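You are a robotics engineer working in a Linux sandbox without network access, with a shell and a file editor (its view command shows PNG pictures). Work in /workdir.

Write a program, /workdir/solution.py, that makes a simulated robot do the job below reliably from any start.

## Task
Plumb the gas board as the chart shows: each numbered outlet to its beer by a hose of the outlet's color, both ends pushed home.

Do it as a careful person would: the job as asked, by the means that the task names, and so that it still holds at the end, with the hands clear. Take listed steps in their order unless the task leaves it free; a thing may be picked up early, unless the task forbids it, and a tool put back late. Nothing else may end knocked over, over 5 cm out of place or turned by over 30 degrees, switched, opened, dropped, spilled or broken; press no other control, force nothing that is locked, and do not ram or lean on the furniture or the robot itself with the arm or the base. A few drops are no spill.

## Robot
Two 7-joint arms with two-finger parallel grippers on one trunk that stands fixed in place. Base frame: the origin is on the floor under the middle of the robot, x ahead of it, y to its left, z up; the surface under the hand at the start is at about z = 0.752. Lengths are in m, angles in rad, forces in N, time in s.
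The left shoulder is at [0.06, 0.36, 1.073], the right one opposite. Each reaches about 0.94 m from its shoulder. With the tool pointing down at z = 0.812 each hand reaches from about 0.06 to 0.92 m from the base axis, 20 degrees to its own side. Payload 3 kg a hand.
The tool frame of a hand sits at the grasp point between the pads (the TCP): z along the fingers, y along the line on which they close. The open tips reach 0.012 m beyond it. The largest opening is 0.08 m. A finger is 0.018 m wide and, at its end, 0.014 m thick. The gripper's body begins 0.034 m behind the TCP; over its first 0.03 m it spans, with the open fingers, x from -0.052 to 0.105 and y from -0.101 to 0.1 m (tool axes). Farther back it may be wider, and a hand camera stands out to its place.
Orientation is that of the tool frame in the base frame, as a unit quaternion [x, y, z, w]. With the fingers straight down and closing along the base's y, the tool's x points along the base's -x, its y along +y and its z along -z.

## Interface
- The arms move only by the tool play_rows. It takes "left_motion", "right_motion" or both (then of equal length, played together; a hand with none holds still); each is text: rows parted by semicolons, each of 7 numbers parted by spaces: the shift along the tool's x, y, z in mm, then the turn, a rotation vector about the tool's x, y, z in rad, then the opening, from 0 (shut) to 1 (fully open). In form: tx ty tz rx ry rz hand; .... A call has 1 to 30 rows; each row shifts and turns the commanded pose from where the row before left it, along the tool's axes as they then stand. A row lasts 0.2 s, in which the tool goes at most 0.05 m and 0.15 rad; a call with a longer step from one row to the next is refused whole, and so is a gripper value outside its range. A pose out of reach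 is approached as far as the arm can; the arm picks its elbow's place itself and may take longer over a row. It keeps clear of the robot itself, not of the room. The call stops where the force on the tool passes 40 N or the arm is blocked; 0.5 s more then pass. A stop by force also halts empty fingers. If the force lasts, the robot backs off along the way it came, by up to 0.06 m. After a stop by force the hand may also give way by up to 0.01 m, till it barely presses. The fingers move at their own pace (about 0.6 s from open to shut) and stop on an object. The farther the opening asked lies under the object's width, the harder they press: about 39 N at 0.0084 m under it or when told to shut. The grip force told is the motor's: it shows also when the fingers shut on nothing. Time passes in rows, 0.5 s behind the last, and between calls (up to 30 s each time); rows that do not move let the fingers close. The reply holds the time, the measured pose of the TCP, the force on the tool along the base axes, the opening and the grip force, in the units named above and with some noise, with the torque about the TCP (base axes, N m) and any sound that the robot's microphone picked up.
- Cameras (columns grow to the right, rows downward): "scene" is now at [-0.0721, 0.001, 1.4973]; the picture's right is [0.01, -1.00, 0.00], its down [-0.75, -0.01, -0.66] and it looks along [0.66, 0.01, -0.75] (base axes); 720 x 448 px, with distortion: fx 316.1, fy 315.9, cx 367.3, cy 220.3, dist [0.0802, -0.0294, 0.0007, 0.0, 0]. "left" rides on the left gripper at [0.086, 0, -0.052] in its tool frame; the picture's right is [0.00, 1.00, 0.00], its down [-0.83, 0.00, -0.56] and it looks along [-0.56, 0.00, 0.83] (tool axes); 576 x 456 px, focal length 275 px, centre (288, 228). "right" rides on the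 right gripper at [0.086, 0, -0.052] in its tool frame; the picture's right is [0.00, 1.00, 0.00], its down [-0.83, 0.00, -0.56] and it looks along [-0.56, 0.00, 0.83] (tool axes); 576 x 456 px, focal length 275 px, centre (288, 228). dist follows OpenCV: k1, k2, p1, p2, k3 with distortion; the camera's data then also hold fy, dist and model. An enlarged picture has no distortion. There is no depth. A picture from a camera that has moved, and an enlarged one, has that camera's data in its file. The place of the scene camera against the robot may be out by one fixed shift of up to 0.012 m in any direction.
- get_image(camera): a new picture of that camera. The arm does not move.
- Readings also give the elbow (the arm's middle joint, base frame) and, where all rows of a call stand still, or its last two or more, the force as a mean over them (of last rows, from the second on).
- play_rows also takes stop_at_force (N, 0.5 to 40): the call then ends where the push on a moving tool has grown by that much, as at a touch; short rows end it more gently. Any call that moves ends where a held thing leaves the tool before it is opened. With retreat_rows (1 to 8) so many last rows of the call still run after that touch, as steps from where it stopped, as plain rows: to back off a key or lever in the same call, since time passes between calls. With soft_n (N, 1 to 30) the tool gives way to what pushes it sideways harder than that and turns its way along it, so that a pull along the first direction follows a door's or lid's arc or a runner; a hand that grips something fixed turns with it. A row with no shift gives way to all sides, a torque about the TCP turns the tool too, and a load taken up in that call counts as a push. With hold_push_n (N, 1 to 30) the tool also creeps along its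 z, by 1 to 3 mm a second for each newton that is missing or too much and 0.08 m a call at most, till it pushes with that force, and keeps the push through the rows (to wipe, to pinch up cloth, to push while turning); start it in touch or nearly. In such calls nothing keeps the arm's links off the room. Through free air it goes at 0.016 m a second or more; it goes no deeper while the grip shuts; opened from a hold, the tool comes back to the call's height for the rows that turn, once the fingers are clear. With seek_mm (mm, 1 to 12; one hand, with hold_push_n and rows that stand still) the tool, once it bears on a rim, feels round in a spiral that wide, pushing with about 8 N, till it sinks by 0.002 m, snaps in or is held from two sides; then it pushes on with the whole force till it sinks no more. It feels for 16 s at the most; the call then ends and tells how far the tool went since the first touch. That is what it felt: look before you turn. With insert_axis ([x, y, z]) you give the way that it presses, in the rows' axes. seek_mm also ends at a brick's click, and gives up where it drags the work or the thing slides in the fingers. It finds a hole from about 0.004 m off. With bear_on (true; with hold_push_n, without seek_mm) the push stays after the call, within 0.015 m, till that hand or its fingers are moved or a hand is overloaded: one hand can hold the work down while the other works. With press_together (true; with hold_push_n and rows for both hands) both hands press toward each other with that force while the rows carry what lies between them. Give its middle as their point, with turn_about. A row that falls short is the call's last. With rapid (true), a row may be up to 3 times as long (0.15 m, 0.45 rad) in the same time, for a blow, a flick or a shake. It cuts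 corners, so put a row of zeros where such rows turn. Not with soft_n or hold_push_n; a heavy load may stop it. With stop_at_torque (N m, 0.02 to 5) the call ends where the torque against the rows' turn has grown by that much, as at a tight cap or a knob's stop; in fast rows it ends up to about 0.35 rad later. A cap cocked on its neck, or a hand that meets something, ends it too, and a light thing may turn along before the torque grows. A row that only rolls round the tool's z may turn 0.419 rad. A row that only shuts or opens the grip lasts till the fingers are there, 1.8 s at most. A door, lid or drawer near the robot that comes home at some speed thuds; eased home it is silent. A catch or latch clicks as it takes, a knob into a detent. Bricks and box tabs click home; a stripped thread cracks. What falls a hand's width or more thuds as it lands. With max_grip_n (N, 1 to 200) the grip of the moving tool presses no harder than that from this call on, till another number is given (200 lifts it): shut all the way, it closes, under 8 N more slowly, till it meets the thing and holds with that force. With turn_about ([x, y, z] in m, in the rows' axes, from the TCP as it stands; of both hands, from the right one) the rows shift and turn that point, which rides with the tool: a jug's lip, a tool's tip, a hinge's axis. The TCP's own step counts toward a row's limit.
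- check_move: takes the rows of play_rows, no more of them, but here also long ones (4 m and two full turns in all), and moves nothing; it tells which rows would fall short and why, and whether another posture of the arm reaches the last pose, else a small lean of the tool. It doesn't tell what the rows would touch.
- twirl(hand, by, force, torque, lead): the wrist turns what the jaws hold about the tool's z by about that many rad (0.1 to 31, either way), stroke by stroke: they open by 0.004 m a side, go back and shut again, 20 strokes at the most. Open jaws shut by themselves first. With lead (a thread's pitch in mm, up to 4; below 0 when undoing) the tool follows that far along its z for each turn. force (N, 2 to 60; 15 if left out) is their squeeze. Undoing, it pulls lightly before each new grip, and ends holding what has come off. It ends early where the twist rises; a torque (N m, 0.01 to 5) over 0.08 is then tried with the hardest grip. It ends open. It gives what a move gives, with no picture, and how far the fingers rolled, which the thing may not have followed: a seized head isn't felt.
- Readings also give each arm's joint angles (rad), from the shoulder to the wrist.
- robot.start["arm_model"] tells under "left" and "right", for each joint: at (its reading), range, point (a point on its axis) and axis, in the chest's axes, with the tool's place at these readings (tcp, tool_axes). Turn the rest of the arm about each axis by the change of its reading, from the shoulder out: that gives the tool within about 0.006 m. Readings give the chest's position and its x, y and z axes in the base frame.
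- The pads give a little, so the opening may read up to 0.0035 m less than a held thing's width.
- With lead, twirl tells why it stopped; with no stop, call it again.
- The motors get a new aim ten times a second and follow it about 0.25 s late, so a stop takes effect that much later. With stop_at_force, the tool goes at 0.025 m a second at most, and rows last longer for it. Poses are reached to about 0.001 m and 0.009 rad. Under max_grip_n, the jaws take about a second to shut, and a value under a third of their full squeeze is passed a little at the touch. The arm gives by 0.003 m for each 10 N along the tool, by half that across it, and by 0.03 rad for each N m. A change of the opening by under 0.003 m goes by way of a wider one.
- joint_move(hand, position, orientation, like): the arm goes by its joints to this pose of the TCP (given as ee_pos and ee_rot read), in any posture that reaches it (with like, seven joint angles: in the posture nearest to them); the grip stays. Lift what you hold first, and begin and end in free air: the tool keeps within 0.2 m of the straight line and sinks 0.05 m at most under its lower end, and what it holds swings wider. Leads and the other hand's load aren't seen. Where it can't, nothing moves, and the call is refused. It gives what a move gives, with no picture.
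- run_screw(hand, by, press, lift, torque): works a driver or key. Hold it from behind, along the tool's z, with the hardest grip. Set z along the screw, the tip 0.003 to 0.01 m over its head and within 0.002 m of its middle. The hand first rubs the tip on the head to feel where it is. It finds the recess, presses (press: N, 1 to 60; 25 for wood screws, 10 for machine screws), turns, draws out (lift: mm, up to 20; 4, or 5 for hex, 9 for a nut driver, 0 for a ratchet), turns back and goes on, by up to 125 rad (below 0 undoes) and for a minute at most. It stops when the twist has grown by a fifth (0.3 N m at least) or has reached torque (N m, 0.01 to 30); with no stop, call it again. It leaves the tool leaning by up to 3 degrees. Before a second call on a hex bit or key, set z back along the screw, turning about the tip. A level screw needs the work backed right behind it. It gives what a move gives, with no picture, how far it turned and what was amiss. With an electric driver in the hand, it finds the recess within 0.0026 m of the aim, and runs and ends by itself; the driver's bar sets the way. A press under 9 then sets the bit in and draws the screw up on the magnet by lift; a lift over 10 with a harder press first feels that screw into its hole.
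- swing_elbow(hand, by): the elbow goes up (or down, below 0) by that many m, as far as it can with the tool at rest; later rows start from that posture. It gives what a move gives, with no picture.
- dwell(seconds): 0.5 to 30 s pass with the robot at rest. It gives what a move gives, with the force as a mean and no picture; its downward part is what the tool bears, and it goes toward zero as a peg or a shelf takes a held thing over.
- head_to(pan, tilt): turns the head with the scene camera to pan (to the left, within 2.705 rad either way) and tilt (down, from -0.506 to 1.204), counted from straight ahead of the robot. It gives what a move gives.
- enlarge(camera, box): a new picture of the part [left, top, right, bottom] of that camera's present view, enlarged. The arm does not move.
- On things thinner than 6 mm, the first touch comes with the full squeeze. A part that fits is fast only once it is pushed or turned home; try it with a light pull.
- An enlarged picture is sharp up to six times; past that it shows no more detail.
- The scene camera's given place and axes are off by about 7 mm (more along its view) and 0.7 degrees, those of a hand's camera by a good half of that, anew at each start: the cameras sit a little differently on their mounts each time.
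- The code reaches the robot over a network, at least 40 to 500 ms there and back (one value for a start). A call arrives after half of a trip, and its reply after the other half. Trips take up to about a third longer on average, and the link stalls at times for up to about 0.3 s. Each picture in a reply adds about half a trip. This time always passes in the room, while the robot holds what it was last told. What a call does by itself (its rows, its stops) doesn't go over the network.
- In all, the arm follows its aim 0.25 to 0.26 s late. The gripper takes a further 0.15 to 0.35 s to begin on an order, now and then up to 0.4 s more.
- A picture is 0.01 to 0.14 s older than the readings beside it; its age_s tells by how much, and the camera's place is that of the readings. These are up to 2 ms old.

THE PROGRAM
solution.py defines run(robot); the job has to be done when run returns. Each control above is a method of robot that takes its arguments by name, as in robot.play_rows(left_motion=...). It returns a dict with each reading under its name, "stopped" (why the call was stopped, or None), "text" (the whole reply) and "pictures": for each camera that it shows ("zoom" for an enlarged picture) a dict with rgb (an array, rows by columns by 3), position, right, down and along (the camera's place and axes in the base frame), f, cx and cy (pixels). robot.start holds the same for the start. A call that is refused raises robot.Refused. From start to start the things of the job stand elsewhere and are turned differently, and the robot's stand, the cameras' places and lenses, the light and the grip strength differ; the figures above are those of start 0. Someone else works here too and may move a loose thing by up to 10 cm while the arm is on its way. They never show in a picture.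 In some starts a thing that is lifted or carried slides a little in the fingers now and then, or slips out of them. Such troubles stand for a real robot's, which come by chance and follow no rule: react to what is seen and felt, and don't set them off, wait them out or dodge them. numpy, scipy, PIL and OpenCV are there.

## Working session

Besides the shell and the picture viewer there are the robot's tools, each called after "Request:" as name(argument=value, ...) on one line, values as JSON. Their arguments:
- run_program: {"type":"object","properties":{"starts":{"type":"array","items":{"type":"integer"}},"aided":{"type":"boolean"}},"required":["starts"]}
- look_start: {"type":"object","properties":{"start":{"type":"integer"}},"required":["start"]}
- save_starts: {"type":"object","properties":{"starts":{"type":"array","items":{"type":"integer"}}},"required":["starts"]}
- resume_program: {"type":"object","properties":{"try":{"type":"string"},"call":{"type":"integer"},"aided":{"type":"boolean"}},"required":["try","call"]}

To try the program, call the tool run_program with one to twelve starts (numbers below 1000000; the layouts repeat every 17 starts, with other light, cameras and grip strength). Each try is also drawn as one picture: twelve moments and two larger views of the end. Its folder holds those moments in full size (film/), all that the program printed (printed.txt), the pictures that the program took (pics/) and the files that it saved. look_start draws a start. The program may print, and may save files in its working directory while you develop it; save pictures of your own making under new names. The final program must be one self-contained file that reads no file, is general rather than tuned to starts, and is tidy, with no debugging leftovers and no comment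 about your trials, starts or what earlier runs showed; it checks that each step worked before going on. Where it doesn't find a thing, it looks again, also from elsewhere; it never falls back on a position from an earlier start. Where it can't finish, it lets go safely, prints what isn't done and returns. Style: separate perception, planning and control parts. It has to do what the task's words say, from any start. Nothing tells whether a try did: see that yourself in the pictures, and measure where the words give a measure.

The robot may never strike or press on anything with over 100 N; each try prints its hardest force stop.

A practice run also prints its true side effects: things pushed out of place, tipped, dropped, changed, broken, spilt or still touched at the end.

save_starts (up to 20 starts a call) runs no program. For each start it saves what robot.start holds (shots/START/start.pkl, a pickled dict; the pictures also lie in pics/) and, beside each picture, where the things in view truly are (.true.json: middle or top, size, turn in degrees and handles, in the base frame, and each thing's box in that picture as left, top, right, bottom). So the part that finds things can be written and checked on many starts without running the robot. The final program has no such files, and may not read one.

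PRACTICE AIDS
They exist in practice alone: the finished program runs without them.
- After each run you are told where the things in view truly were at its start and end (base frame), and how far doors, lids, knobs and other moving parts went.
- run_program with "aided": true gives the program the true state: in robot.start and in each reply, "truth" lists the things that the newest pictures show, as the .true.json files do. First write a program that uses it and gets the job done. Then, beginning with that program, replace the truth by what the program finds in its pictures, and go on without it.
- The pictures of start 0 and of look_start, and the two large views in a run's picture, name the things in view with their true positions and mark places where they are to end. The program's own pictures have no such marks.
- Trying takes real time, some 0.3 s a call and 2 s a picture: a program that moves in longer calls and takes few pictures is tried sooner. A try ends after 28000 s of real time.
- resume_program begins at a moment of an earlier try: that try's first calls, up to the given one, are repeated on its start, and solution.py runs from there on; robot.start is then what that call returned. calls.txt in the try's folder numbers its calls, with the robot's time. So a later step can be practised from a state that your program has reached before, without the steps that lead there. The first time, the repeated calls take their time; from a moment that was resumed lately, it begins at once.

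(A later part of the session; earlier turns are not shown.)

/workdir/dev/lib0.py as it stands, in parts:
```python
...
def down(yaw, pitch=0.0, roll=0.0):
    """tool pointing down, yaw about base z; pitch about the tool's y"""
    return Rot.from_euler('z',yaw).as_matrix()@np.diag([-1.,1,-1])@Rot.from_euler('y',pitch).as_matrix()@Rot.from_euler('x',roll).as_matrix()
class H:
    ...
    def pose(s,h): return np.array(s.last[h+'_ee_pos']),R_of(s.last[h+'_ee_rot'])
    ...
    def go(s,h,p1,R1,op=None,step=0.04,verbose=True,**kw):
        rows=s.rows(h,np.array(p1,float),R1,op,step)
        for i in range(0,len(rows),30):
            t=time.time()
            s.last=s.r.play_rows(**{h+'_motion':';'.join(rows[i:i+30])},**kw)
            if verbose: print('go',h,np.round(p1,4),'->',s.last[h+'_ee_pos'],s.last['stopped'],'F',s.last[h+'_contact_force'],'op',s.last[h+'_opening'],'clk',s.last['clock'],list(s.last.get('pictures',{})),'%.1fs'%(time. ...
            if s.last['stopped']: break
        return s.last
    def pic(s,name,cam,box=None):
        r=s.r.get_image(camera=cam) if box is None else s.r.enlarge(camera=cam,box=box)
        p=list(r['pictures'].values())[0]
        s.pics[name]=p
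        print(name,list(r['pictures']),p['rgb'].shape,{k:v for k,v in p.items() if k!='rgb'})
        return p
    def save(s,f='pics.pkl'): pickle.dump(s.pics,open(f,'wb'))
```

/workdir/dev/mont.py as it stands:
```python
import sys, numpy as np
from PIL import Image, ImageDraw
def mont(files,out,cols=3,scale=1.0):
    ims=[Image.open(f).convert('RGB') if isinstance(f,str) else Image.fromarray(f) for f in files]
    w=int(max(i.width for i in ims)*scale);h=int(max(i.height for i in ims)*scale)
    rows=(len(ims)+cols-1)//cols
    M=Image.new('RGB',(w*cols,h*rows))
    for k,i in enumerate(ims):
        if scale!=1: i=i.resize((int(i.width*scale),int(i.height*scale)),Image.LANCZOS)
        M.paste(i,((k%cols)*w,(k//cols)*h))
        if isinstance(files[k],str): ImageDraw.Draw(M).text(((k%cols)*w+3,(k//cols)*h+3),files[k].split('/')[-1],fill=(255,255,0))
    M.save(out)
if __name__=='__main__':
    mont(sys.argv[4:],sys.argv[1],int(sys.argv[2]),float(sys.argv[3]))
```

View /workdir/tmp/a.png

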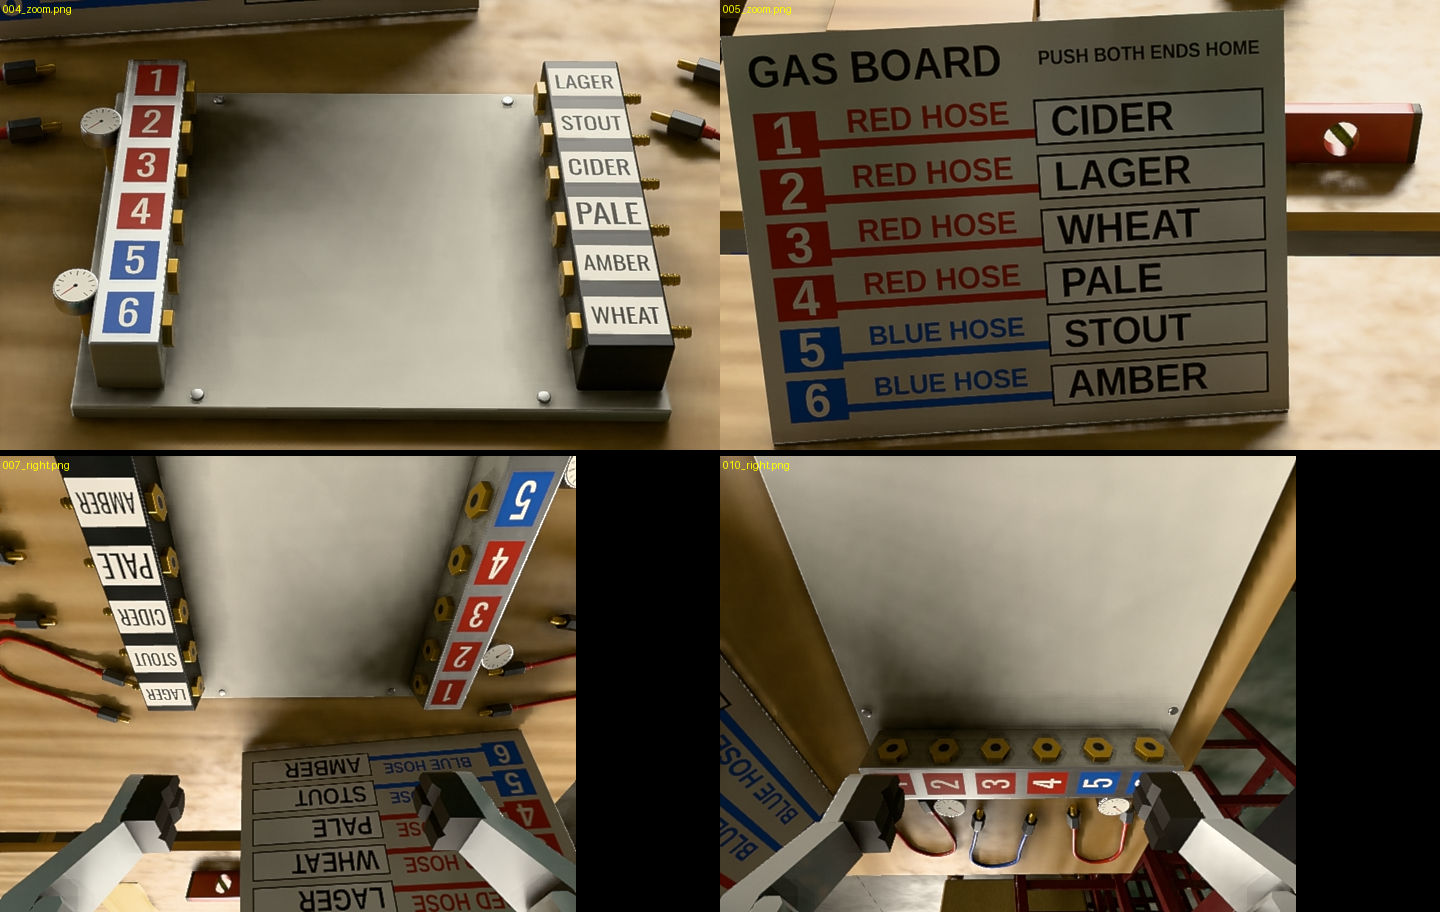

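View /workdir/tmp/b.png

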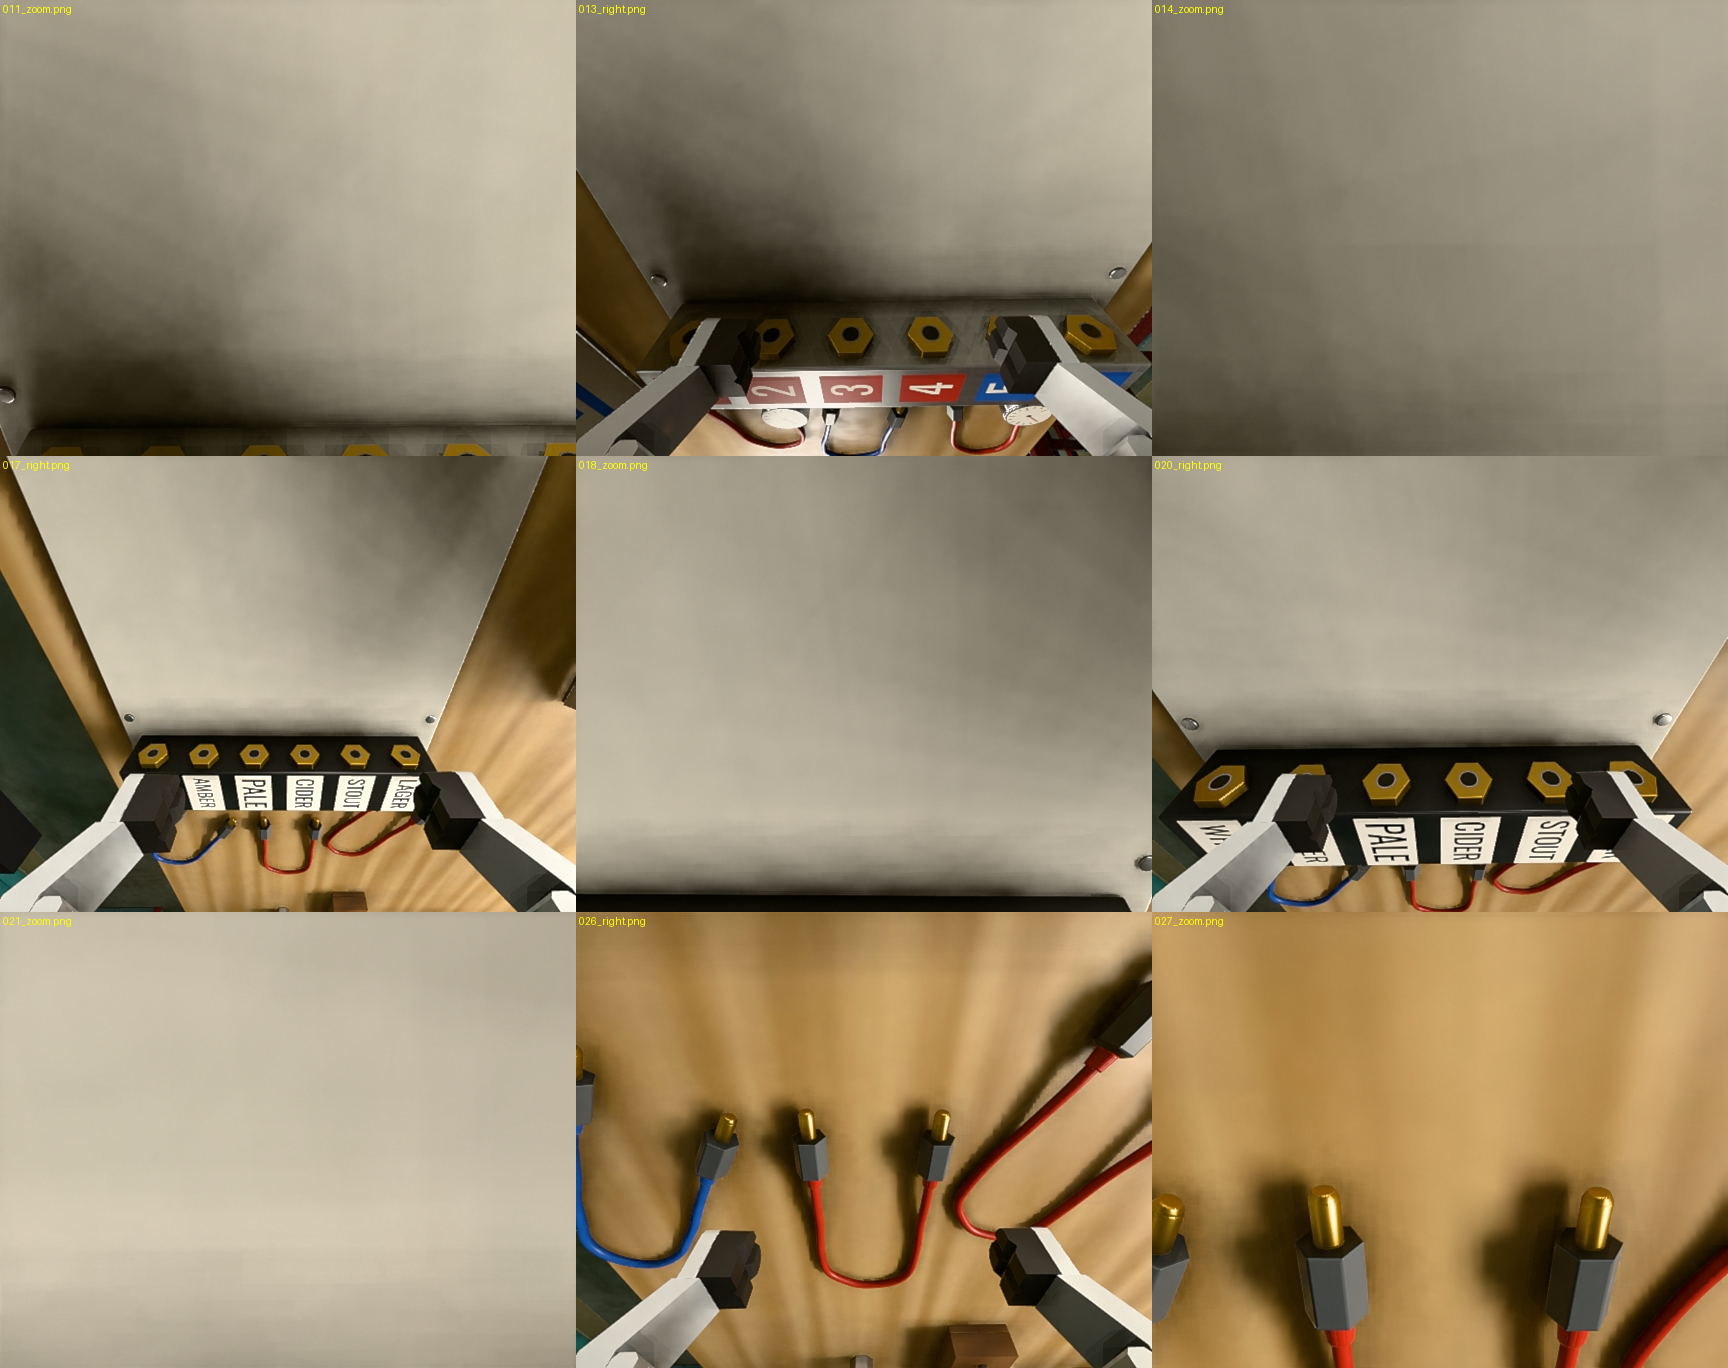

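```bash
cd /workdir; cat > dev/geo.py <<'EOF'
import numpy as np
def ray(p,uv):
    d=np.array(p['along'])+np.array(p['right'])*(uv[0]-p['cx'])/p['f']+np.array(p['down'])*(uv[1]-p['cy'])/p['f']
    return d/np.linalg.norm(d)
def onz(p,uv,z):
    d=ray(p,uv);o=np.array(p['position']);return o+d*(z-o[2])/d[2]
def tri(obs):
    A=np.zeros((3,3));b=np.zeros(3)
    for p,uv in obs:
        d=ray(p,uv);M=np.eye(3)-np.outer(d,d);A+=M;b+=M@np.array(p['position'])
    return np.linalg.solve(A,b)
def proj(p,X):
    d=np.asarray(X)-np.array(p['position']);z=d@np.array(p['along'])
    return np.stack([p['cx']+p['f']*(d@np.array(p['right']))/z,p['cy']+p['f']*(d@np.array(p['down']))/z],-1)
EOF
python3 -c "
import sys;sys.path.insert(0,'dev')
from geo import *;import pickle
np.set_printoptions(precision=4,suppress=True)
P=pickle.load(open('runs/003_start0/pics.pkl','rb'))
for a,b in [((996-720,747-456),(851-576,335)),((1046-720,747-456),(930-576,334)),((1149-720,747-456),(1089-576,332))]:
    print(tri([(P['r1'],a),(P['r2'],b)]))
for a,b in [((254,754-456),(1386-1152,780-456)),((304,754-456),(1468-1152,779-456)),((152,754-456),(1221-1152,781-456))]:
    print(tri([(P['r3'],a),(P['r4'],b)]))
print('screws',tri([(P['r1'],(866-720,712-456)),(P['r2'],(659-576,280))]),tri([(P['r1'],(1173-720,710-456)),(P['r2'],(1117-576,272))]))
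print('screws',tri([(P['r3'],(129,718-456)),(P['r4'],(1190-1152,723-456))]),tri([(P['r3'],(430,720-456)),(P['r4'],(1663-1152,719-456))]))
print('gauge',tri([(P['r1'],(950-720,808-456)),(P['r2'],(784-576,418))]),tri([(P['r1'],(1113-720,806-456)),(P['r2'],(1026-576,415))]))
print('label',tri([(P['r1'],(996-720,783-456)),(P['r2'],(851-576,389))]), tri([(P['r3'],(254,793-456)),(P['r4'],(1386-1152,843-456))]))
z=P['r5z']
for uv in [(1324-1152,1188-912),(1328-1152,1245-912),(1338-1152,1325-912)]: print(onz(z,uv,0.748))
"; python3 - <<'EOF'
import json,glob
for s in range(17):
    T={}
    for c in ['scene','left','right']:
        for t in json.load(open(f'/workdir/shots/{s}/pics/000_{c}.true.json'))['things']:
            T[(t['name'],tuple(t['centre']))]=t
    print(s,' '.join(f"{t['name'][0]}({t['centre'][0]:.2f},{t['centre'][1]:.2f},{t['centre'][2]:.3f},{t['yaw']:.0f},{t['tilt']})" for t in T.values() if 'plug' in t['name']), set(t['name'] for t in T.values()))
EOF
```

```text
[0.6283 0.0879 0.7896]
[0.586  0.0859 0.791 ]
[0.4983 0.0881 0.7888]
[ 0.5911 -0.1547  0.7848]
[ 0.6357 -0.15    0.7881]
[ 0.5003 -0.155   0.7855]
screws [0.7491 0.0771 0.7572] [0.4688 0.0719 0.7592]
screws [ 0.473  -0.1363  0.759 ] [ 0.752  -0.1329  0.7602]
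gauge [0.6733 0.1564 0.803 ] [0.5199 0.1511 0.804 ]
label [0.6286 0.117  0.804 ] [ 0.5917 -0.1812  0.8058]
[ 0.5899 -0.3109  0.748 ]
[ 0.5888 -0.3285  0.748 ]
[ 0.5884 -0.3578  0.748 ]
0 r(0.47,0.25,0.748,-170,90) r(0.54,0.26,0.748,-171,90) r(0.59,-0.34,0.748,-1,90) r(0.66,-0.34,0.748,-1,90) r(0.72,0.22,0.748,-169,90) r(0.79,0.24,0.748,-169,90) r(0.73,-0.27,0.748,-26,90) r(0.79,-0.30,0.748,-26,90) b(0.59,0.28,0.748,171,90) b(0.66,0.27,0.748,171,90) {'red hose plug', 'blue hose plug', 'blue gas hose', 'red gas hose'}
1 r(0.45,0.14,0.748,-154,90) r(0.51,0.17,0.748,-154,90) r(0.57,-0.43,0.748,1,90) r(0.64,-0.43,0.748,1,90) r(0.80,0.15,0.748,141,90) r(0.85,0.11,0.748,141,90) r(0.73,-0.37,0.748,-5,90) r(0.80,-0.38,0.748,-5,90) b(0.56,0.18,0.748,176,90) b(0.63,0.18,0.748,176,90) {'red hose plug', 'blue hose plug', 'blue gas hose', 'red gas hose'}
2 r(0.47,0.25,0.748,-179,90) r(0.54,0.25,0.748,-179,90) r(0.58,-0.32,0.748,-20,90) r(0.65,-0.34,0.748,-20,90) r(0.70,0.28,0.748,155,90) r(0.76,0.26,0.748,155,90) r(0.73,-0.28,0.748,-19,90) r(0.80,-0.30,0.748,-19,90) b(0.58,0.22,0.748,179,90) b(0.65,0.22,0.748,179,90) {'red hose plug', 'blue hose plug', 'blue gas hose', 'red gas hose'}
3 r(0.50,0.17,0.748,178,90) r(0.56,0.17,0.748,178,90) r(0.63,-0.40,0.748,-1,90) r(0.70,-0.40,0.748,0,90) r(0.74,0.17,0.748,-160,90) r(0.80,0.20,0.748,-160,90) r(0.74,-0.38,0.748,29,90) r(0.80,-0.34,0.748,29,90) b(0.62,0.18,0.748,-177,90) b(0.69,0.18,0.748,-178,90) {'red hose plug', 'blue hose plug', 'blue gas hose', 'red gas hose'}
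4 r(0.46,0.28,0.748,162,90) r(0.52,0.26,0.748,162,90) r(0.59,-0.31,0.748,-2,90) r(0.66,-0.31,0.748,-1,90) r(0.69,0.22,0.748,-174,90) r(0.75,0.23,0.748,-173,90) r(0.70,-0.27,0.748,-11,90) r(0.77,-0.29,0.748,-11,90) b(0.60,0.28,0.748,-172,90) b(0.67,0.29,0.748,-172,90) {'red hose plug', 'blue hose plug', 'blue gas hose', 'red gas hose'}
5 r(0.52,0.34,0.748,159,90) r(0.58,0.32,0.748,159,90) r(0.63,-0.26,0.748,10,90) r(0.69,-0.24,0.748,10,90) r(0.77,0.32,0.748,172,90) r(0.83,0.31,0.748,172,90) r(0.78,-0.27,0.748,37,90) r(0.83,-0.22,0.748,37,90) b(0.65,0.32,0.748,158,90) b(0.71,0.30,0.748,158,90) {'red hose plug', 'blue hose plug', 'blue gas hose', 'red gas hose'}
6 r(0.52,0.24,0.748,-172,90) r(0.58,0.25,0.748,-172,90) r(0.63,-0.38,0.748,16,90) r(0.69,-0.36,0.749,19,84) r(0.82,0.16,0.748,-174,90) r(0.89,0.17,0.748,-175,90) r(0.74,-0.34,0.748,-12,91) r(0.80,-0.35,0.748,-9,90) b(0.64,0.23,0.748,-170,90) b(0.70,0.24,0.748,-170,90) {'red hose plug', 'blue hose plug', 'blue gas hose', 'red gas hose'}
7 r(0.50,0.29,0.748,156,90) r(0.56,0.27,0.748,156,90) r(0.62,-0.26,0.748,-11,90) r(0.69,-0.27,0.748,-11,90) r(0.75,0.28,0.748,168,90) r(0.81,0.26,0.748,168,90) r(0.76,-0.24,0.748,0,90) r(0.83,-0.24,0.748,0,90) b(0.62,0.35,0.748,161,90) b(0.69,0.33,0.748,161,90) {'red hose plug', 'blue hose plug', 'blue gas hose', 'red gas hose'}
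8 r(0.54,0.21,0.749,-177,86) r(0.60,0.21,0.748,-178,90) r(0.59,-0.43,0.748,-22,91) r(0.64,-0.45,0.748,-17,90) r(0.70,0.17,0.748,171,90) r(0.77,0.16,0.748,171,90) r(0.72,-0.41,0.748,2,90) r(0.79,-0.40,0.748,2,90) b(0.51,0.14,0.748,-171,90) b(0.57,0.15,0.748,-172,90) {'red hose plug', 'blue hose plug', 'blue gas hose', 'red gas hose'}
9 r(0.51,0.16,0.748,-156,90) r(0.57,0.19,0.748,-156,90) r(0.63,-0.41,0.748,25,90) r(0.69,-0.38,0.748,26,90) r(0.77,0.16,0.748,-174,90) r(0.84,0.17,0.748,-175,90) r(0.77,-0.34,0.748,10,90) r(0.84,-0.33,0.748,11,90) b(0.65,0.21,0.748,-173,90) b(0.72,0.22,0.748,-173,90) {'red hose plug', 'blue hose plug', 'blue gas hose', 'red gas hose'}
10 r(0.47,0.16,0.748,-161,90) r(0.53,0.18,0.748,-161,90) r(0.59,-0.40,0.748,22,90) r(0.65,-0.37,0.748,22,90) r(0.68,0.20,0.748,170,90) r(0.75,0.19,0.748,170,90) r(0.75,-0.38,0.748,29,90) r(0.81,-0.35,0.748,29,90) b(0.58,0.19,0.748,-180,90) b(0.64,0.19,0.748,180,90) {'red hose plug', 'blue hose plug', 'blue gas hose', 'red gas hose'}
11 r(0.46,0.38,0.748,173,90) r(0.53,0.37,0.748,173,90) r(0.57,-0.24,0.748,-4,90) r(0.64,-0.24,0.748,-4,90) r(0.70,0.33,0.748,161,90) r(0.76,0.31,0.748,161,90) r(0.70,-0.24,0.748,-11,90) r(0.77,-0.26,0.748,-11,90) b(0.58,0.34,0.748,-169,90) b(0.65,0.36,0.748,-170,90) {'red hose plug', 'blue hose plug', 'blue gas hose', 'red gas hose'}
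12 r(0.45,0.21,0.748,-170,90) r(0.52,0.22,0.748,-170,90) r(0.58,-0.28,0.748,-5,90) r(0.65,-0.29,0.748,-5,90) r(0.69,0.27,0.748,180,90) r(0.76,0.27,0.748,180,90) r(0.73,-0.27,0.748,18,90) r(0.80,-0.25,0.748,18,90) b(0.56,0.22,0.748,-170,90) b(0.63,0.23,0.748,-171,90) {'red hose plug', 'blue hose plug', 'blue gas hose', 'red gas hose'}
13 r(0.45,0.33,0.748,171,90) r(0.51,0.32,0.748,171,90) r(0.57,-0.18,0.748,-13,90) r(0.64,-0.19,0.748,-13,90) r(0.74,0.38,0.748,150,90) r(0.80,0.34,0.748,150,90) r(0.74,-0.18,0.748,16,90) r(0.81,-0.16,0.748,17,90) b(0.57,0.37,0.748,-157,90) b(0.64,0.39,0.748,-157,90) {'red hose plug', 'blue hose plug', 'blue gas hose', 'red gas hose'}
14 r(0.47,0.24,0.748,172,90) r(0.53,0.23,0.748,171,90) r(0.59,-0.33,0.748,-35,90) r(0.65,-0.37,0.748,-35,90) r(0.77,0.26,0.748,174,90) r(0.83,0.25,0.748,174,90) r(0.71,-0.33,0.748,-26,90) r(0.77,-0.36,0.748,-26,90) b(0.61,0.29,0.748,-180,90) b(0.68,0.29,0.748,180,90) {'red hose plug', 'blue hose plug', 'blue gas hose', 'red gas hose'}
15 r(0.47,0.28,0.748,166,90) r(0.53,0.26,0.748,165,90) r(0.58,-0.26,0.748,13,90) r(0.65,-0.25,0.748,13,90) r(0.71,0.30,0.748,-150,90) r(0.77,0.34,0.748,-150,90) r(0.70,-0.26,0.748,5,90) r(0.76,-0.25,0.748,5,90) b(0.57,0.28,0.748,-178,90) b(0.64,0.28,0.748,-178,90) {'red hose plug', 'blue hose plug', 'blue gas hose', 'red gas hose'}
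16 r(0.51,0.20,0.748,177,90) r(0.58,0.19,0.748,177,90) r(0.66,-0.32,0.750,119,98) r(0.67,-0.35,0.755,70,87) r(0.84,0.21,0.748,-121,90) r(0.85,0.23,0.748,-146,90) r(0.76,-0.36,0.748,-8,90) r(0.83,-0.37,0.748,-8,90) b(0.64,0.24,0.748,158,90) b(0.69,0.21,0.748,156,90) {'red hose plug', 'blue hose plug', 'blue gas hose', 'red gas hose'}
```

```bash
cd /workdir; cat > solution.py <<'EOF'
import sys; sys.path.insert(0,'/workdir/dev')
from lib0 import *
def tr(r):
    for t in r.get('truth',[]):
        print('   ',{k:v for k,v in t.items() if k not in('box','size')})
def run(robot):
    h=H(robot)
    h.go('left',[0.45,0.45,1.1],down(0))
    h.go('right',[0.587,-0.343,0.9],down(np.pi/2),op=0.45)
    h.go('right',[0.587,-0.343,0.79],down(np.pi/2))
    h.pic('a','right')
    h.go('right',[0.587,-0.343,0.756],down(np.pi/2),stop_at_force=8)
    h.pic('b','right')
    h.go('right',[0.587,-0.343,0.7545],down(np.pi/2),stop_at_force=8)
    h.last=robot.play_rows(right_motion='0 0 0 0 0 0 0');h.op['right']=0
    print(h.last['text'])
    h.pic('c','right')
    h.go('right',[0.587,-0.343,0.85],down(np.pi/2))
    h.pic('d','right')
    h.pic('dz','right',[216,290,360,404])
    h.pic('ds','scene',[400,120,600,280])
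    h.go('right',[0.587,-0.343,1.0],down(np.pi/2))
    h.pic('es','scene',[400,100,600,260])
    h.go('right',[0.587,-0.343,1.12],down(np.pi/2))
    h.pic('fs','scene',[400,80,620,256])
    h.go('right',[0.587,-0.03,1.12],down(np.pi/2))
    for i in range(3):
        r=robot.enlarge(camera='scene',box=[280,80,500,256]); print(r['clock']); tr(r)
        robot.dwell(seconds=1.0)
    h.pic('g','right')
    h.go('right',[0.587,-0.1,0.95],down(np.pi/2))
    h.pic('hs','scene',[280,100,500,276])
    h.go('right',[0.587,0.04,0.80],down(np.pi/2))
    h.pic('is','scene',[280,100,500,276])
    h.go('right',[0.587,0.04,0.792],down(np.pi/2))
    h.pic('i','right')
    h.pic('iz','right',[216,290,360,404])
    print(h.last['text'])
    h.save()
EOF
```

```text
(no output)
```

Request:
run_program(starts=[0], aided=true)

```text
start 0: the program crashed; ended at 19 s after 19 calls; force stops 0; side effects: gb red1 a is still touched; picture: runs/004_start0/film.png
truly, at the start (base frame, m): red gas hose middle [0.488, 0.344, 0.744]; red hose plug middle [0.469, 0.25, 0.748], turned -170.0 degrees; red hose plug middle [0.536, 0.261, 0.748], turned -171.0 degrees; red gas hose middle [0.619, -0.427, 0.744]; red hose plug middle [0.587, -0.337, 0.748], turned -1.0 degrees; red hose plug middle [0.655, -0.339, 0.748], turned -1.0 degrees; red gas hose middle [0.736, 0.317, 0.744]; red hose plug middle [0.721, 0.223, 0.748], turned -169.0 degrees; red hose plug middle [0.787, 0.236, 0.748], turned -169.0 degrees; red gas hose middle [0.721, -0.366, 0.744]; red hose plug middle [0.73, -0.271, 0.748], turned -26.0 degrees; red hose plug middle [0.791, -0.301, 0.748], turned -26.0 degrees; blue gas hose middle [0.64, 0.359, 0.744]; blue hose plug middle [0.593, 0.276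, 0.748], turned 171.0 degrees; blue hose plug middle [0.66, 0.266, 0.748], turned 171.0 degrees; blue gas hose middle [0.462, -0.396, 0.744]
truly, at the end (base frame, m): red gas hose middle [0.488, 0.344, 0.744]; red hose plug middle [0.469, 0.25, 0.748], turned -170.0 degrees; red hose plug middle [0.536, 0.261, 0.748], turned -171.0 degrees; red gas hose middle [0.607, -0.127, 1.051]; red hose plug middle [0.589, -0.022, 1.113], turned 0.0 degrees; red hose plug middle [0.648, -0.098, 0.931], turned -69.0 degrees; red gas hose middle [0.736, 0.317, 0.744]; red hose plug middle [0.721, 0.223, 0.748], turned -169.0 degrees; red hose plug middle [0.787, 0.236, 0.748], turned -169.0 degrees; red gas hose middle [0.721, -0.366, 0.744]; red hose plug middle [0.73, -0.271, 0.748], turned -26.0 degrees; red hose plug middle [0.791, -0.301, 0.748], turned -26.0 degrees; blue gas hose middle [0.64, 0.359, 0.744]; blue hose plug middle [0.593, 0.276, 0.748], turned 171.0 degrees; blue hose plug middle [0.66, 0.266, 0.748], turned 171.0 degrees; blue gas hose middle [0.462, -0.396, 0.744]
array([ 0.5881, -0.4298,  0.8066]), 'right': array([-1.0e+00,  2.6e-03,  9.0e-04]), 'down': array([0.0027, 0.8269, 0.5622]), 'along': array([ 8.000e-04,  5.622e-01, -8.269e-01]), 'f': 275.1, 'cx': 288.0, 'cy': 228.0, 'age_s': 0.039}
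go right [ 0.587 -0.343  0.85 ] -> [0.5867, -0.3429, 0.8498] None F [-0.5, -1.1, -0.3] op 0.0163 clk 13.0 [] 1.8s
d ['right'] (456, 576, 3) {'position': array([ 0.5881, -0.4302,  0.9021]), 'right': array([-1.    , -0.0062,  0.0042]), 'down': array([-0.0027,  0.8261,  0.5635]), 'along': array([-0.007 ,  0.5635, -0.8261]), 'f': 275.1, 'cx': 288.0, 'cy': 228.0, 'age_s': 0.036}
dz ['zoom'] (456, 576, 3) {'position': array([ 0.5882, -0.43  ,  0.902 ]), 'right': array([-1.    , -0.0062,  0.0039]), 'down': array([-0.0029,  0.8261,  0.5635]), 'along': array([-0.0067,  0.5634, -0.8261]), 'f': 1100.3, 'cx': 288.0, 'cy': -248.0, 'age_s': 0.053}
ds ['zoom'] (450, 720, 3) {'position': array([-7.2100e-02,  1.1000e-03,  1.4973e+00]), 'right': array([ 0.0113, -0.9999,  0.    ]), 'down': array([-0.7471, -0.0085, -0.6646]), 'along': array([ 0.6646,  0.0075, -0.7472]), 'f': 894.4, 'cx': -4.6, 'cy': 281.6, 'age_s': 0.023}
go right [ 0.587 -0.343  1.   ] -> [0.5864, -0.3428, 1.0026] None F [0.8, -0.2, -0.7] op 0.0163 clk 14.9 [] 2.9s
es ['zoom'] (450, 720, 3) {'position': array([-7.2200e-02,  1.0000e-03,  1.4973e+00]), 'right': array([ 0.0113, -0.9999,  0.    ]), 'down': array([-0.7471, -0.0084, -0.6647]), 'along': array([ 0.6647,  0.0075, -0.7471]), 'f': 896.1, 'cx': -5.1, 'cy': 337.6, 'age_s': 0.034}
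go right [ 0.587 -0.343  1.12 ] -> [0.5853, -0.3442, 1.1195] None F [0.5, -0.5, -0.3] op 0.0163 clk 16.3 [] 2.6s
fs ['zoom'] (450, 720, 3) {'position': array([-7.2200e-02,  1.0000e-03,  1.4973e+00]), 'right': array([ 0.0113, -0.9999,  0.    ]), 'down': array([-0.7471, -0.0084, -0.6647]), 'along': array([ 0.6646,  0.0075, -0.7471]), 'f': 817.0, 'cx': 3.6, 'cy': 357.7, 'age_s': 0.021}
go right [ 0.587 -0.03   1.12 ] -> [0.5892, -0.0284, 1.1203] None F [0.8, -1.0, 0.7] op 0.0163 clk 18.6 [] 4.3s
Traceback (most recent call last):
  File "solution.py", line 28, in run
    r=robot.enlarge(camera='scene',box=[280,80,500,256]); print(r['clock']); tr(r)
                                                                ~^^^^^^^^^
KeyError: 'clock'
```

```bash
cd /workdir; P=runs/004_start0/pics; ls $P/*.png; grep -v "'position'" runs/004_start0/printed.txt | head -30; python3 dev/mont.py tmp/a.png 3 0.9 $(ls $P/*.png | tail -n +4)
```

```text
runs/004_start0/pics/000_left.png
runs/004_start0/pics/000_right.png
runs/004_start0/pics/000_scene.png
runs/004_start0/pics/005_right.png
runs/004_start0/pics/007_right.png
runs/004_start0/pics/011_right.png
runs/004_start0/pics/013_right.png
runs/004_start0/pics/014_zoom.png
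runs/004_start0/pics/015_zoom.png
runs/004_start0/pics/017_zoom.png
runs/004_start0/pics/019_zoom.png
runs/004_start0/pics/022_zoom.png
go left [0.45 0.45 1.1 ] -> [0.4498, 0.4504, 1.1013] None F [-0.2, -0.8, 0.1] op 0.0801 clk 3.0 [] 2.0s
go right [ 0.587 -0.343  0.9  ] -> [0.5856, -0.3429, 0.8997] None F [-0.4, 0.1, 0.4] op 0.0363 clk 6.2 [] 2.1s
go right [ 0.587 -0.343  0.79 ] -> [0.5887, -0.3438, 0.7893] None F [-0.5, 0.3, 1.3] op 0.0363 clk 7.3 [] 2.2s
go right [ 0.587 -0.343  0.756] -> [0.5857, -0.3431, 0.7556] None F [0.1, 0.1, -0.7] op 0.0363 clk 9.4 [] 1.4s
go right [ 0.587  -0.343   0.7545] -> [0.5877, -0.3431, 0.7544] None F [0.1, -0.1, 0.5] op 0.0363 clk 10.3 [] 0.7s
clock: 11.7
left_ee_pos: [0.4507, 0.4503, 1.1013]
left_ee_rot: [-0.001, 1.0, 0.0, 0.0]
left_contact_force: [-0.5, 0.2, 0.7]
left_mean force: [-0.07, 0.1, -0.05]
left_moment: [0.0, 0.0, 0.0]
left_opening: 0.0801
left_grasp_force: 0.1
left_joint angles: [-0.073, -0.478, -0.138, 2.47, -0.07, 1.147, -0.166]
left_elbow: [-0.012, 0.3647, 1.3922]
right_ee_pos: [0.5878, -0.343, 0.7544]
right_ee_rot: [-0.706, 0.708, 0.0, 0.0]
right_contact_force: [-0.3, 0.4, -0.4]
right_mean force: [-0.16, 0.02, 0.32]
right_moment: [-0.01, 0.0, -0.02]
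right_opening: 0.0165
right_grasp_force: 38.8
right_joint angles: [0.086, 0.559, -0.044, 2.251, 0.07, 0.333, -1.588]
right_elbow: [0.2966, -0.3451, 1.2954]
right joints allow a turn about the tool's z of: [4.363, -2.793]
chest position: [-0.0001, 0.0001, 1.073]
chest axes: [[1.0, 0.0, 0.0], [0.0, 1.0, 0.0], [0.0, 0.0, 1.0]]
head pan, tilt: [0.01, 0.843]
go right [ 0.587 -0.343  0.85 ] -> [0.5867, -0.3429, 0.8498] None F [-0.5, -1.1, -0.3] op 0.0163 clk 13.0 [] 1.8s
go right [ 0.587 -0.343  1.   ] -> [0.5864, -0.3428, 1.0026] None F [0.8, -0.2, -0.7] op 0.0163 clk 14.9 [] 2.9s
```

View /workdir/tmp/a.png

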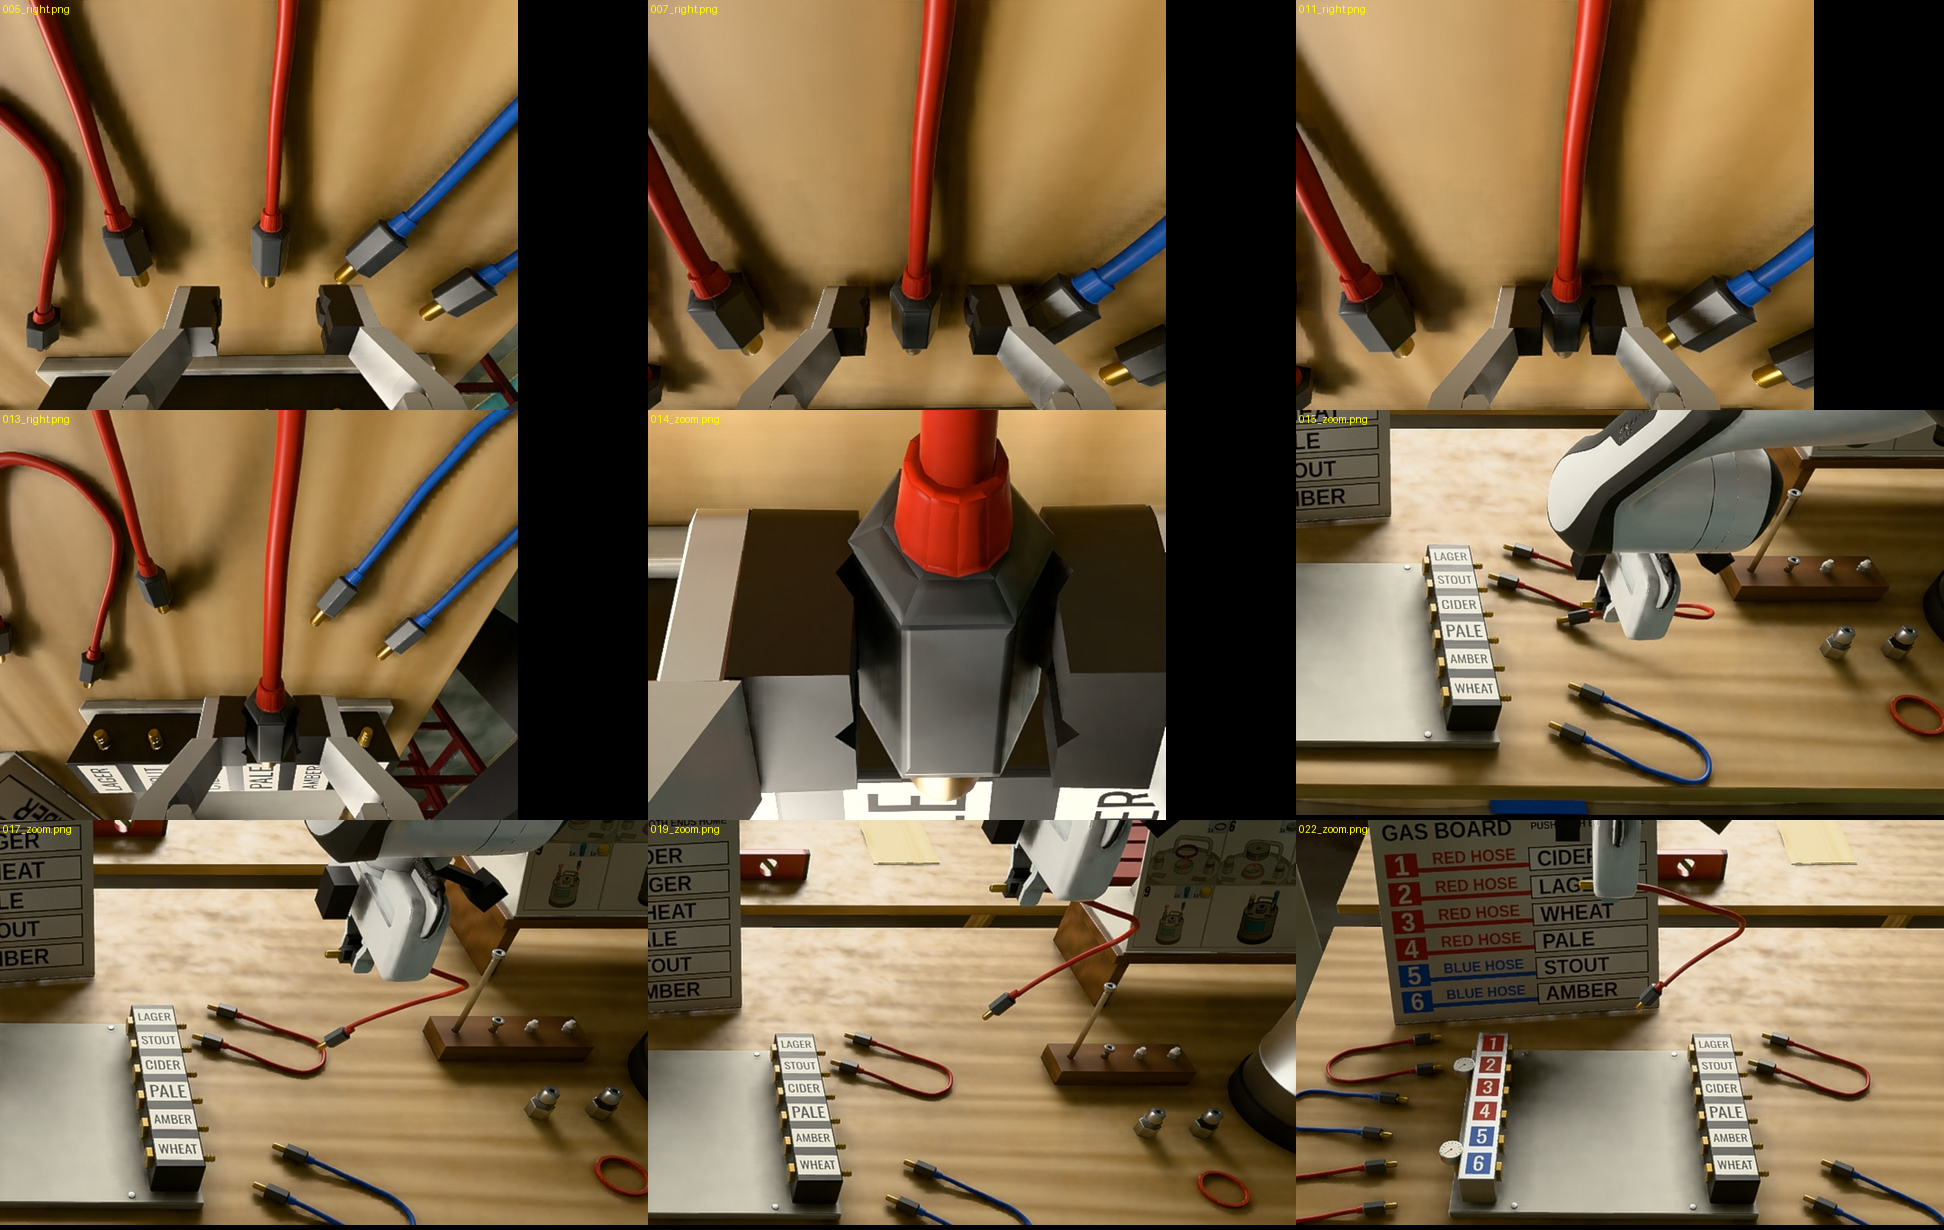

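View /workdir/runs/004_start0/film.png

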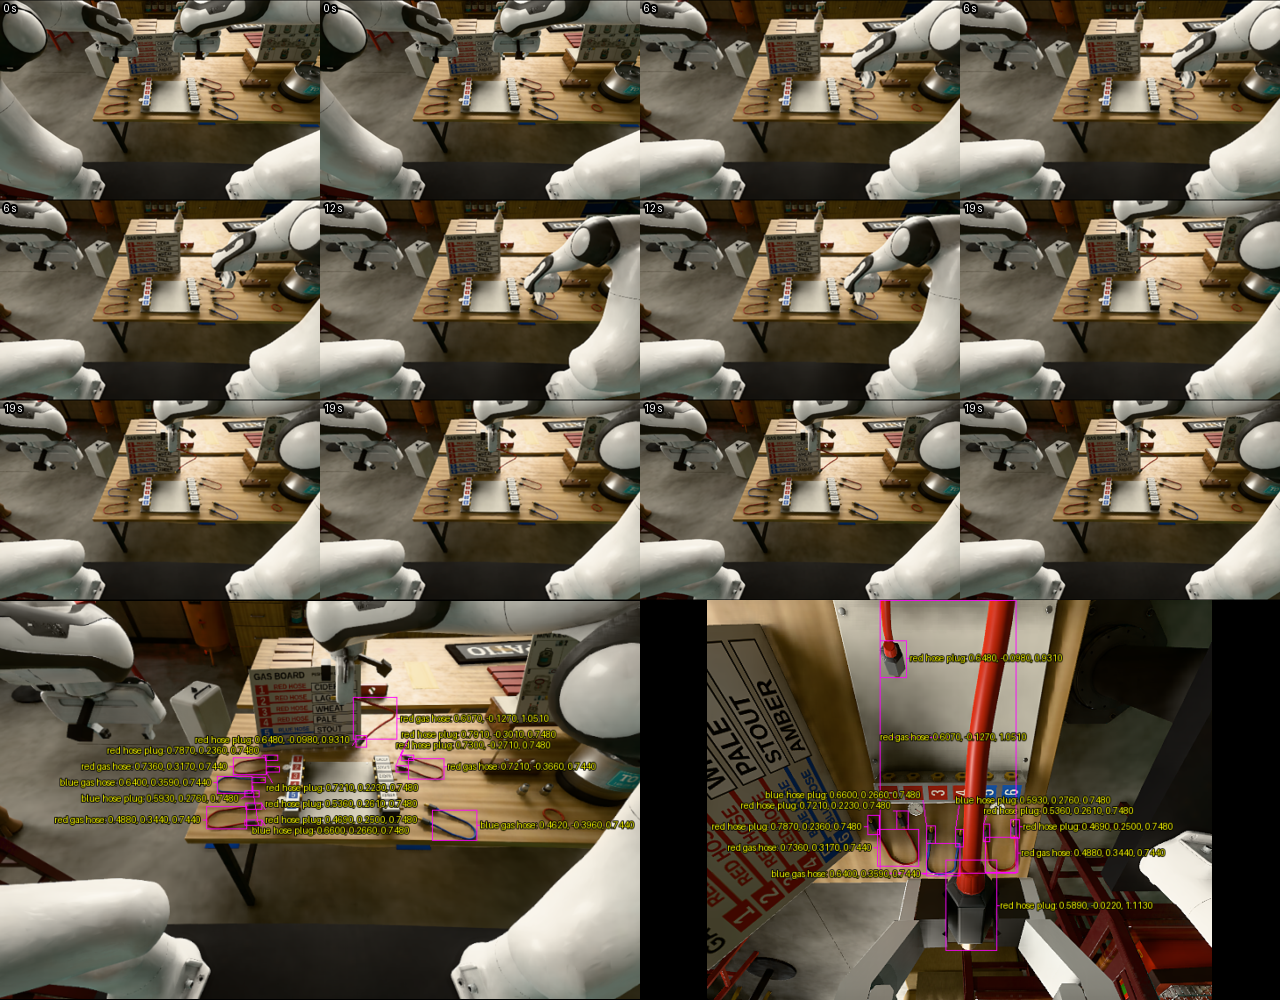

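```bash
cd /workdir; cat >> dev/lib0.py <<'EOF'
def tr(r,near=None):
    for t in r.get('truth',[]):
        if near is None or np.linalg.norm(np.array(t['centre'])[:2]-near)<0.2:
            print('   ',{k:v for k,v in t.items() if k not in('box','size')})
def short(r,h):
    print('\n'.join(l for l in r['text'].split('\n') if not l.startswith(('left' if h=='right' else 'right','chest','head')) and 'joint' not in l and 'elbow' not in l).replace('\n',' | '))
EOF
sed -i "s/print(name,list(r\['pictures'\]).*/s.rep=r/" dev/lib0.py
cat > solution.py <<'EOF'
import sys; sys.path.insert(0,'/workdir/dev')
from lib0 import *
def run(robot):
    h=H(robot); c=np.array([0.6,-0.03])
    h.go('left',[0.45,0.45,1.1],down(0))
    h.go('right',[0.655,-0.351,0.9],down(np.pi/2),op=0.45)
    h.go('right',[0.655,-0.351,0.79],down(np.pi/2))
    h.go('right',[0.655,-0.351,0.754],down(np.pi/2),stop_at_force=8)
    h.last=robot.play_rows(right_motion='0 0 0 0 0 0 0');h.op['right']=0
    h.go('right',[0.655,-0.351,1.05],down(np.pi/2))
    h.go('right',[0.629,-0.03,1.05],down(np.pi/2))
    h.go('right',[0.629,0.0,0.9],down(np.pi/2))
    h.pic('a','scene',[280,100,500,276]); print(list(h.rep), h.rep['text'])
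    h.go('right',[0.629,0.04,0.795],down(np.pi/2))
    h.pic('b','scene',[300,160,420,235]); tr(h.rep,c)
    h.pic('c','right'); tr(h.rep,c)
    h.pic('cz','right',[216,290,360,404])
    h.go('right',[0.629,0.075,0.795],down(np.pi/2),stop_at_force=5); short(h.last,'right')
    h.pic('d','scene',[300,160,420,235]); tr(h.rep,c)
    h.pic('dz','right',[216,290,360,404])
    h.last=robot.play_rows(right_motion='0 0 0 0 0 0 0;0 0 0 0 0 0 0',hold_push_n=20,seek_mm=5,insert_axis=[-1,0,0]); short(h.last,'right')
    h.pic('e','scene',[300,160,420,235]); tr(h.rep,c)
    h.pic('ez','right',[216,290,360,404])
    h.last=robot.play_rows(right_motion='-3 0 0 0 0 0 0;-3 0 0 0 0 0 0',stop_at_force=25); short(h.last,'right')
    h.pic('f','right'); tr(h.rep,c)
    for i in range(5):
        h.last=robot.play_rows(right_motion='2 0 0 0 0 0 0;0 0 0 0 0 0 0;0 0 0 0 0 0 0'); short(h.last,'right')
        if h.last['right_mean force'][1]>6: break
    h.pic('g','right'); tr(h.rep,c)
    h.last=robot.play_rows(right_motion='0 0 0 0 0 0 0.4');h.op['right']=0.4
    p,R=h.pose('right')
    h.go('right',p+[0,0,0.1],R)
    h.pic('h','right'); tr(h.rep,c)
    h.go('right',[0.5,-0.3,1.0],R)
    h.pic('i','scene',[300,160,460,260]); tr(h.rep,c)
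    h.save()
EOF
```

```text
(no output)
```

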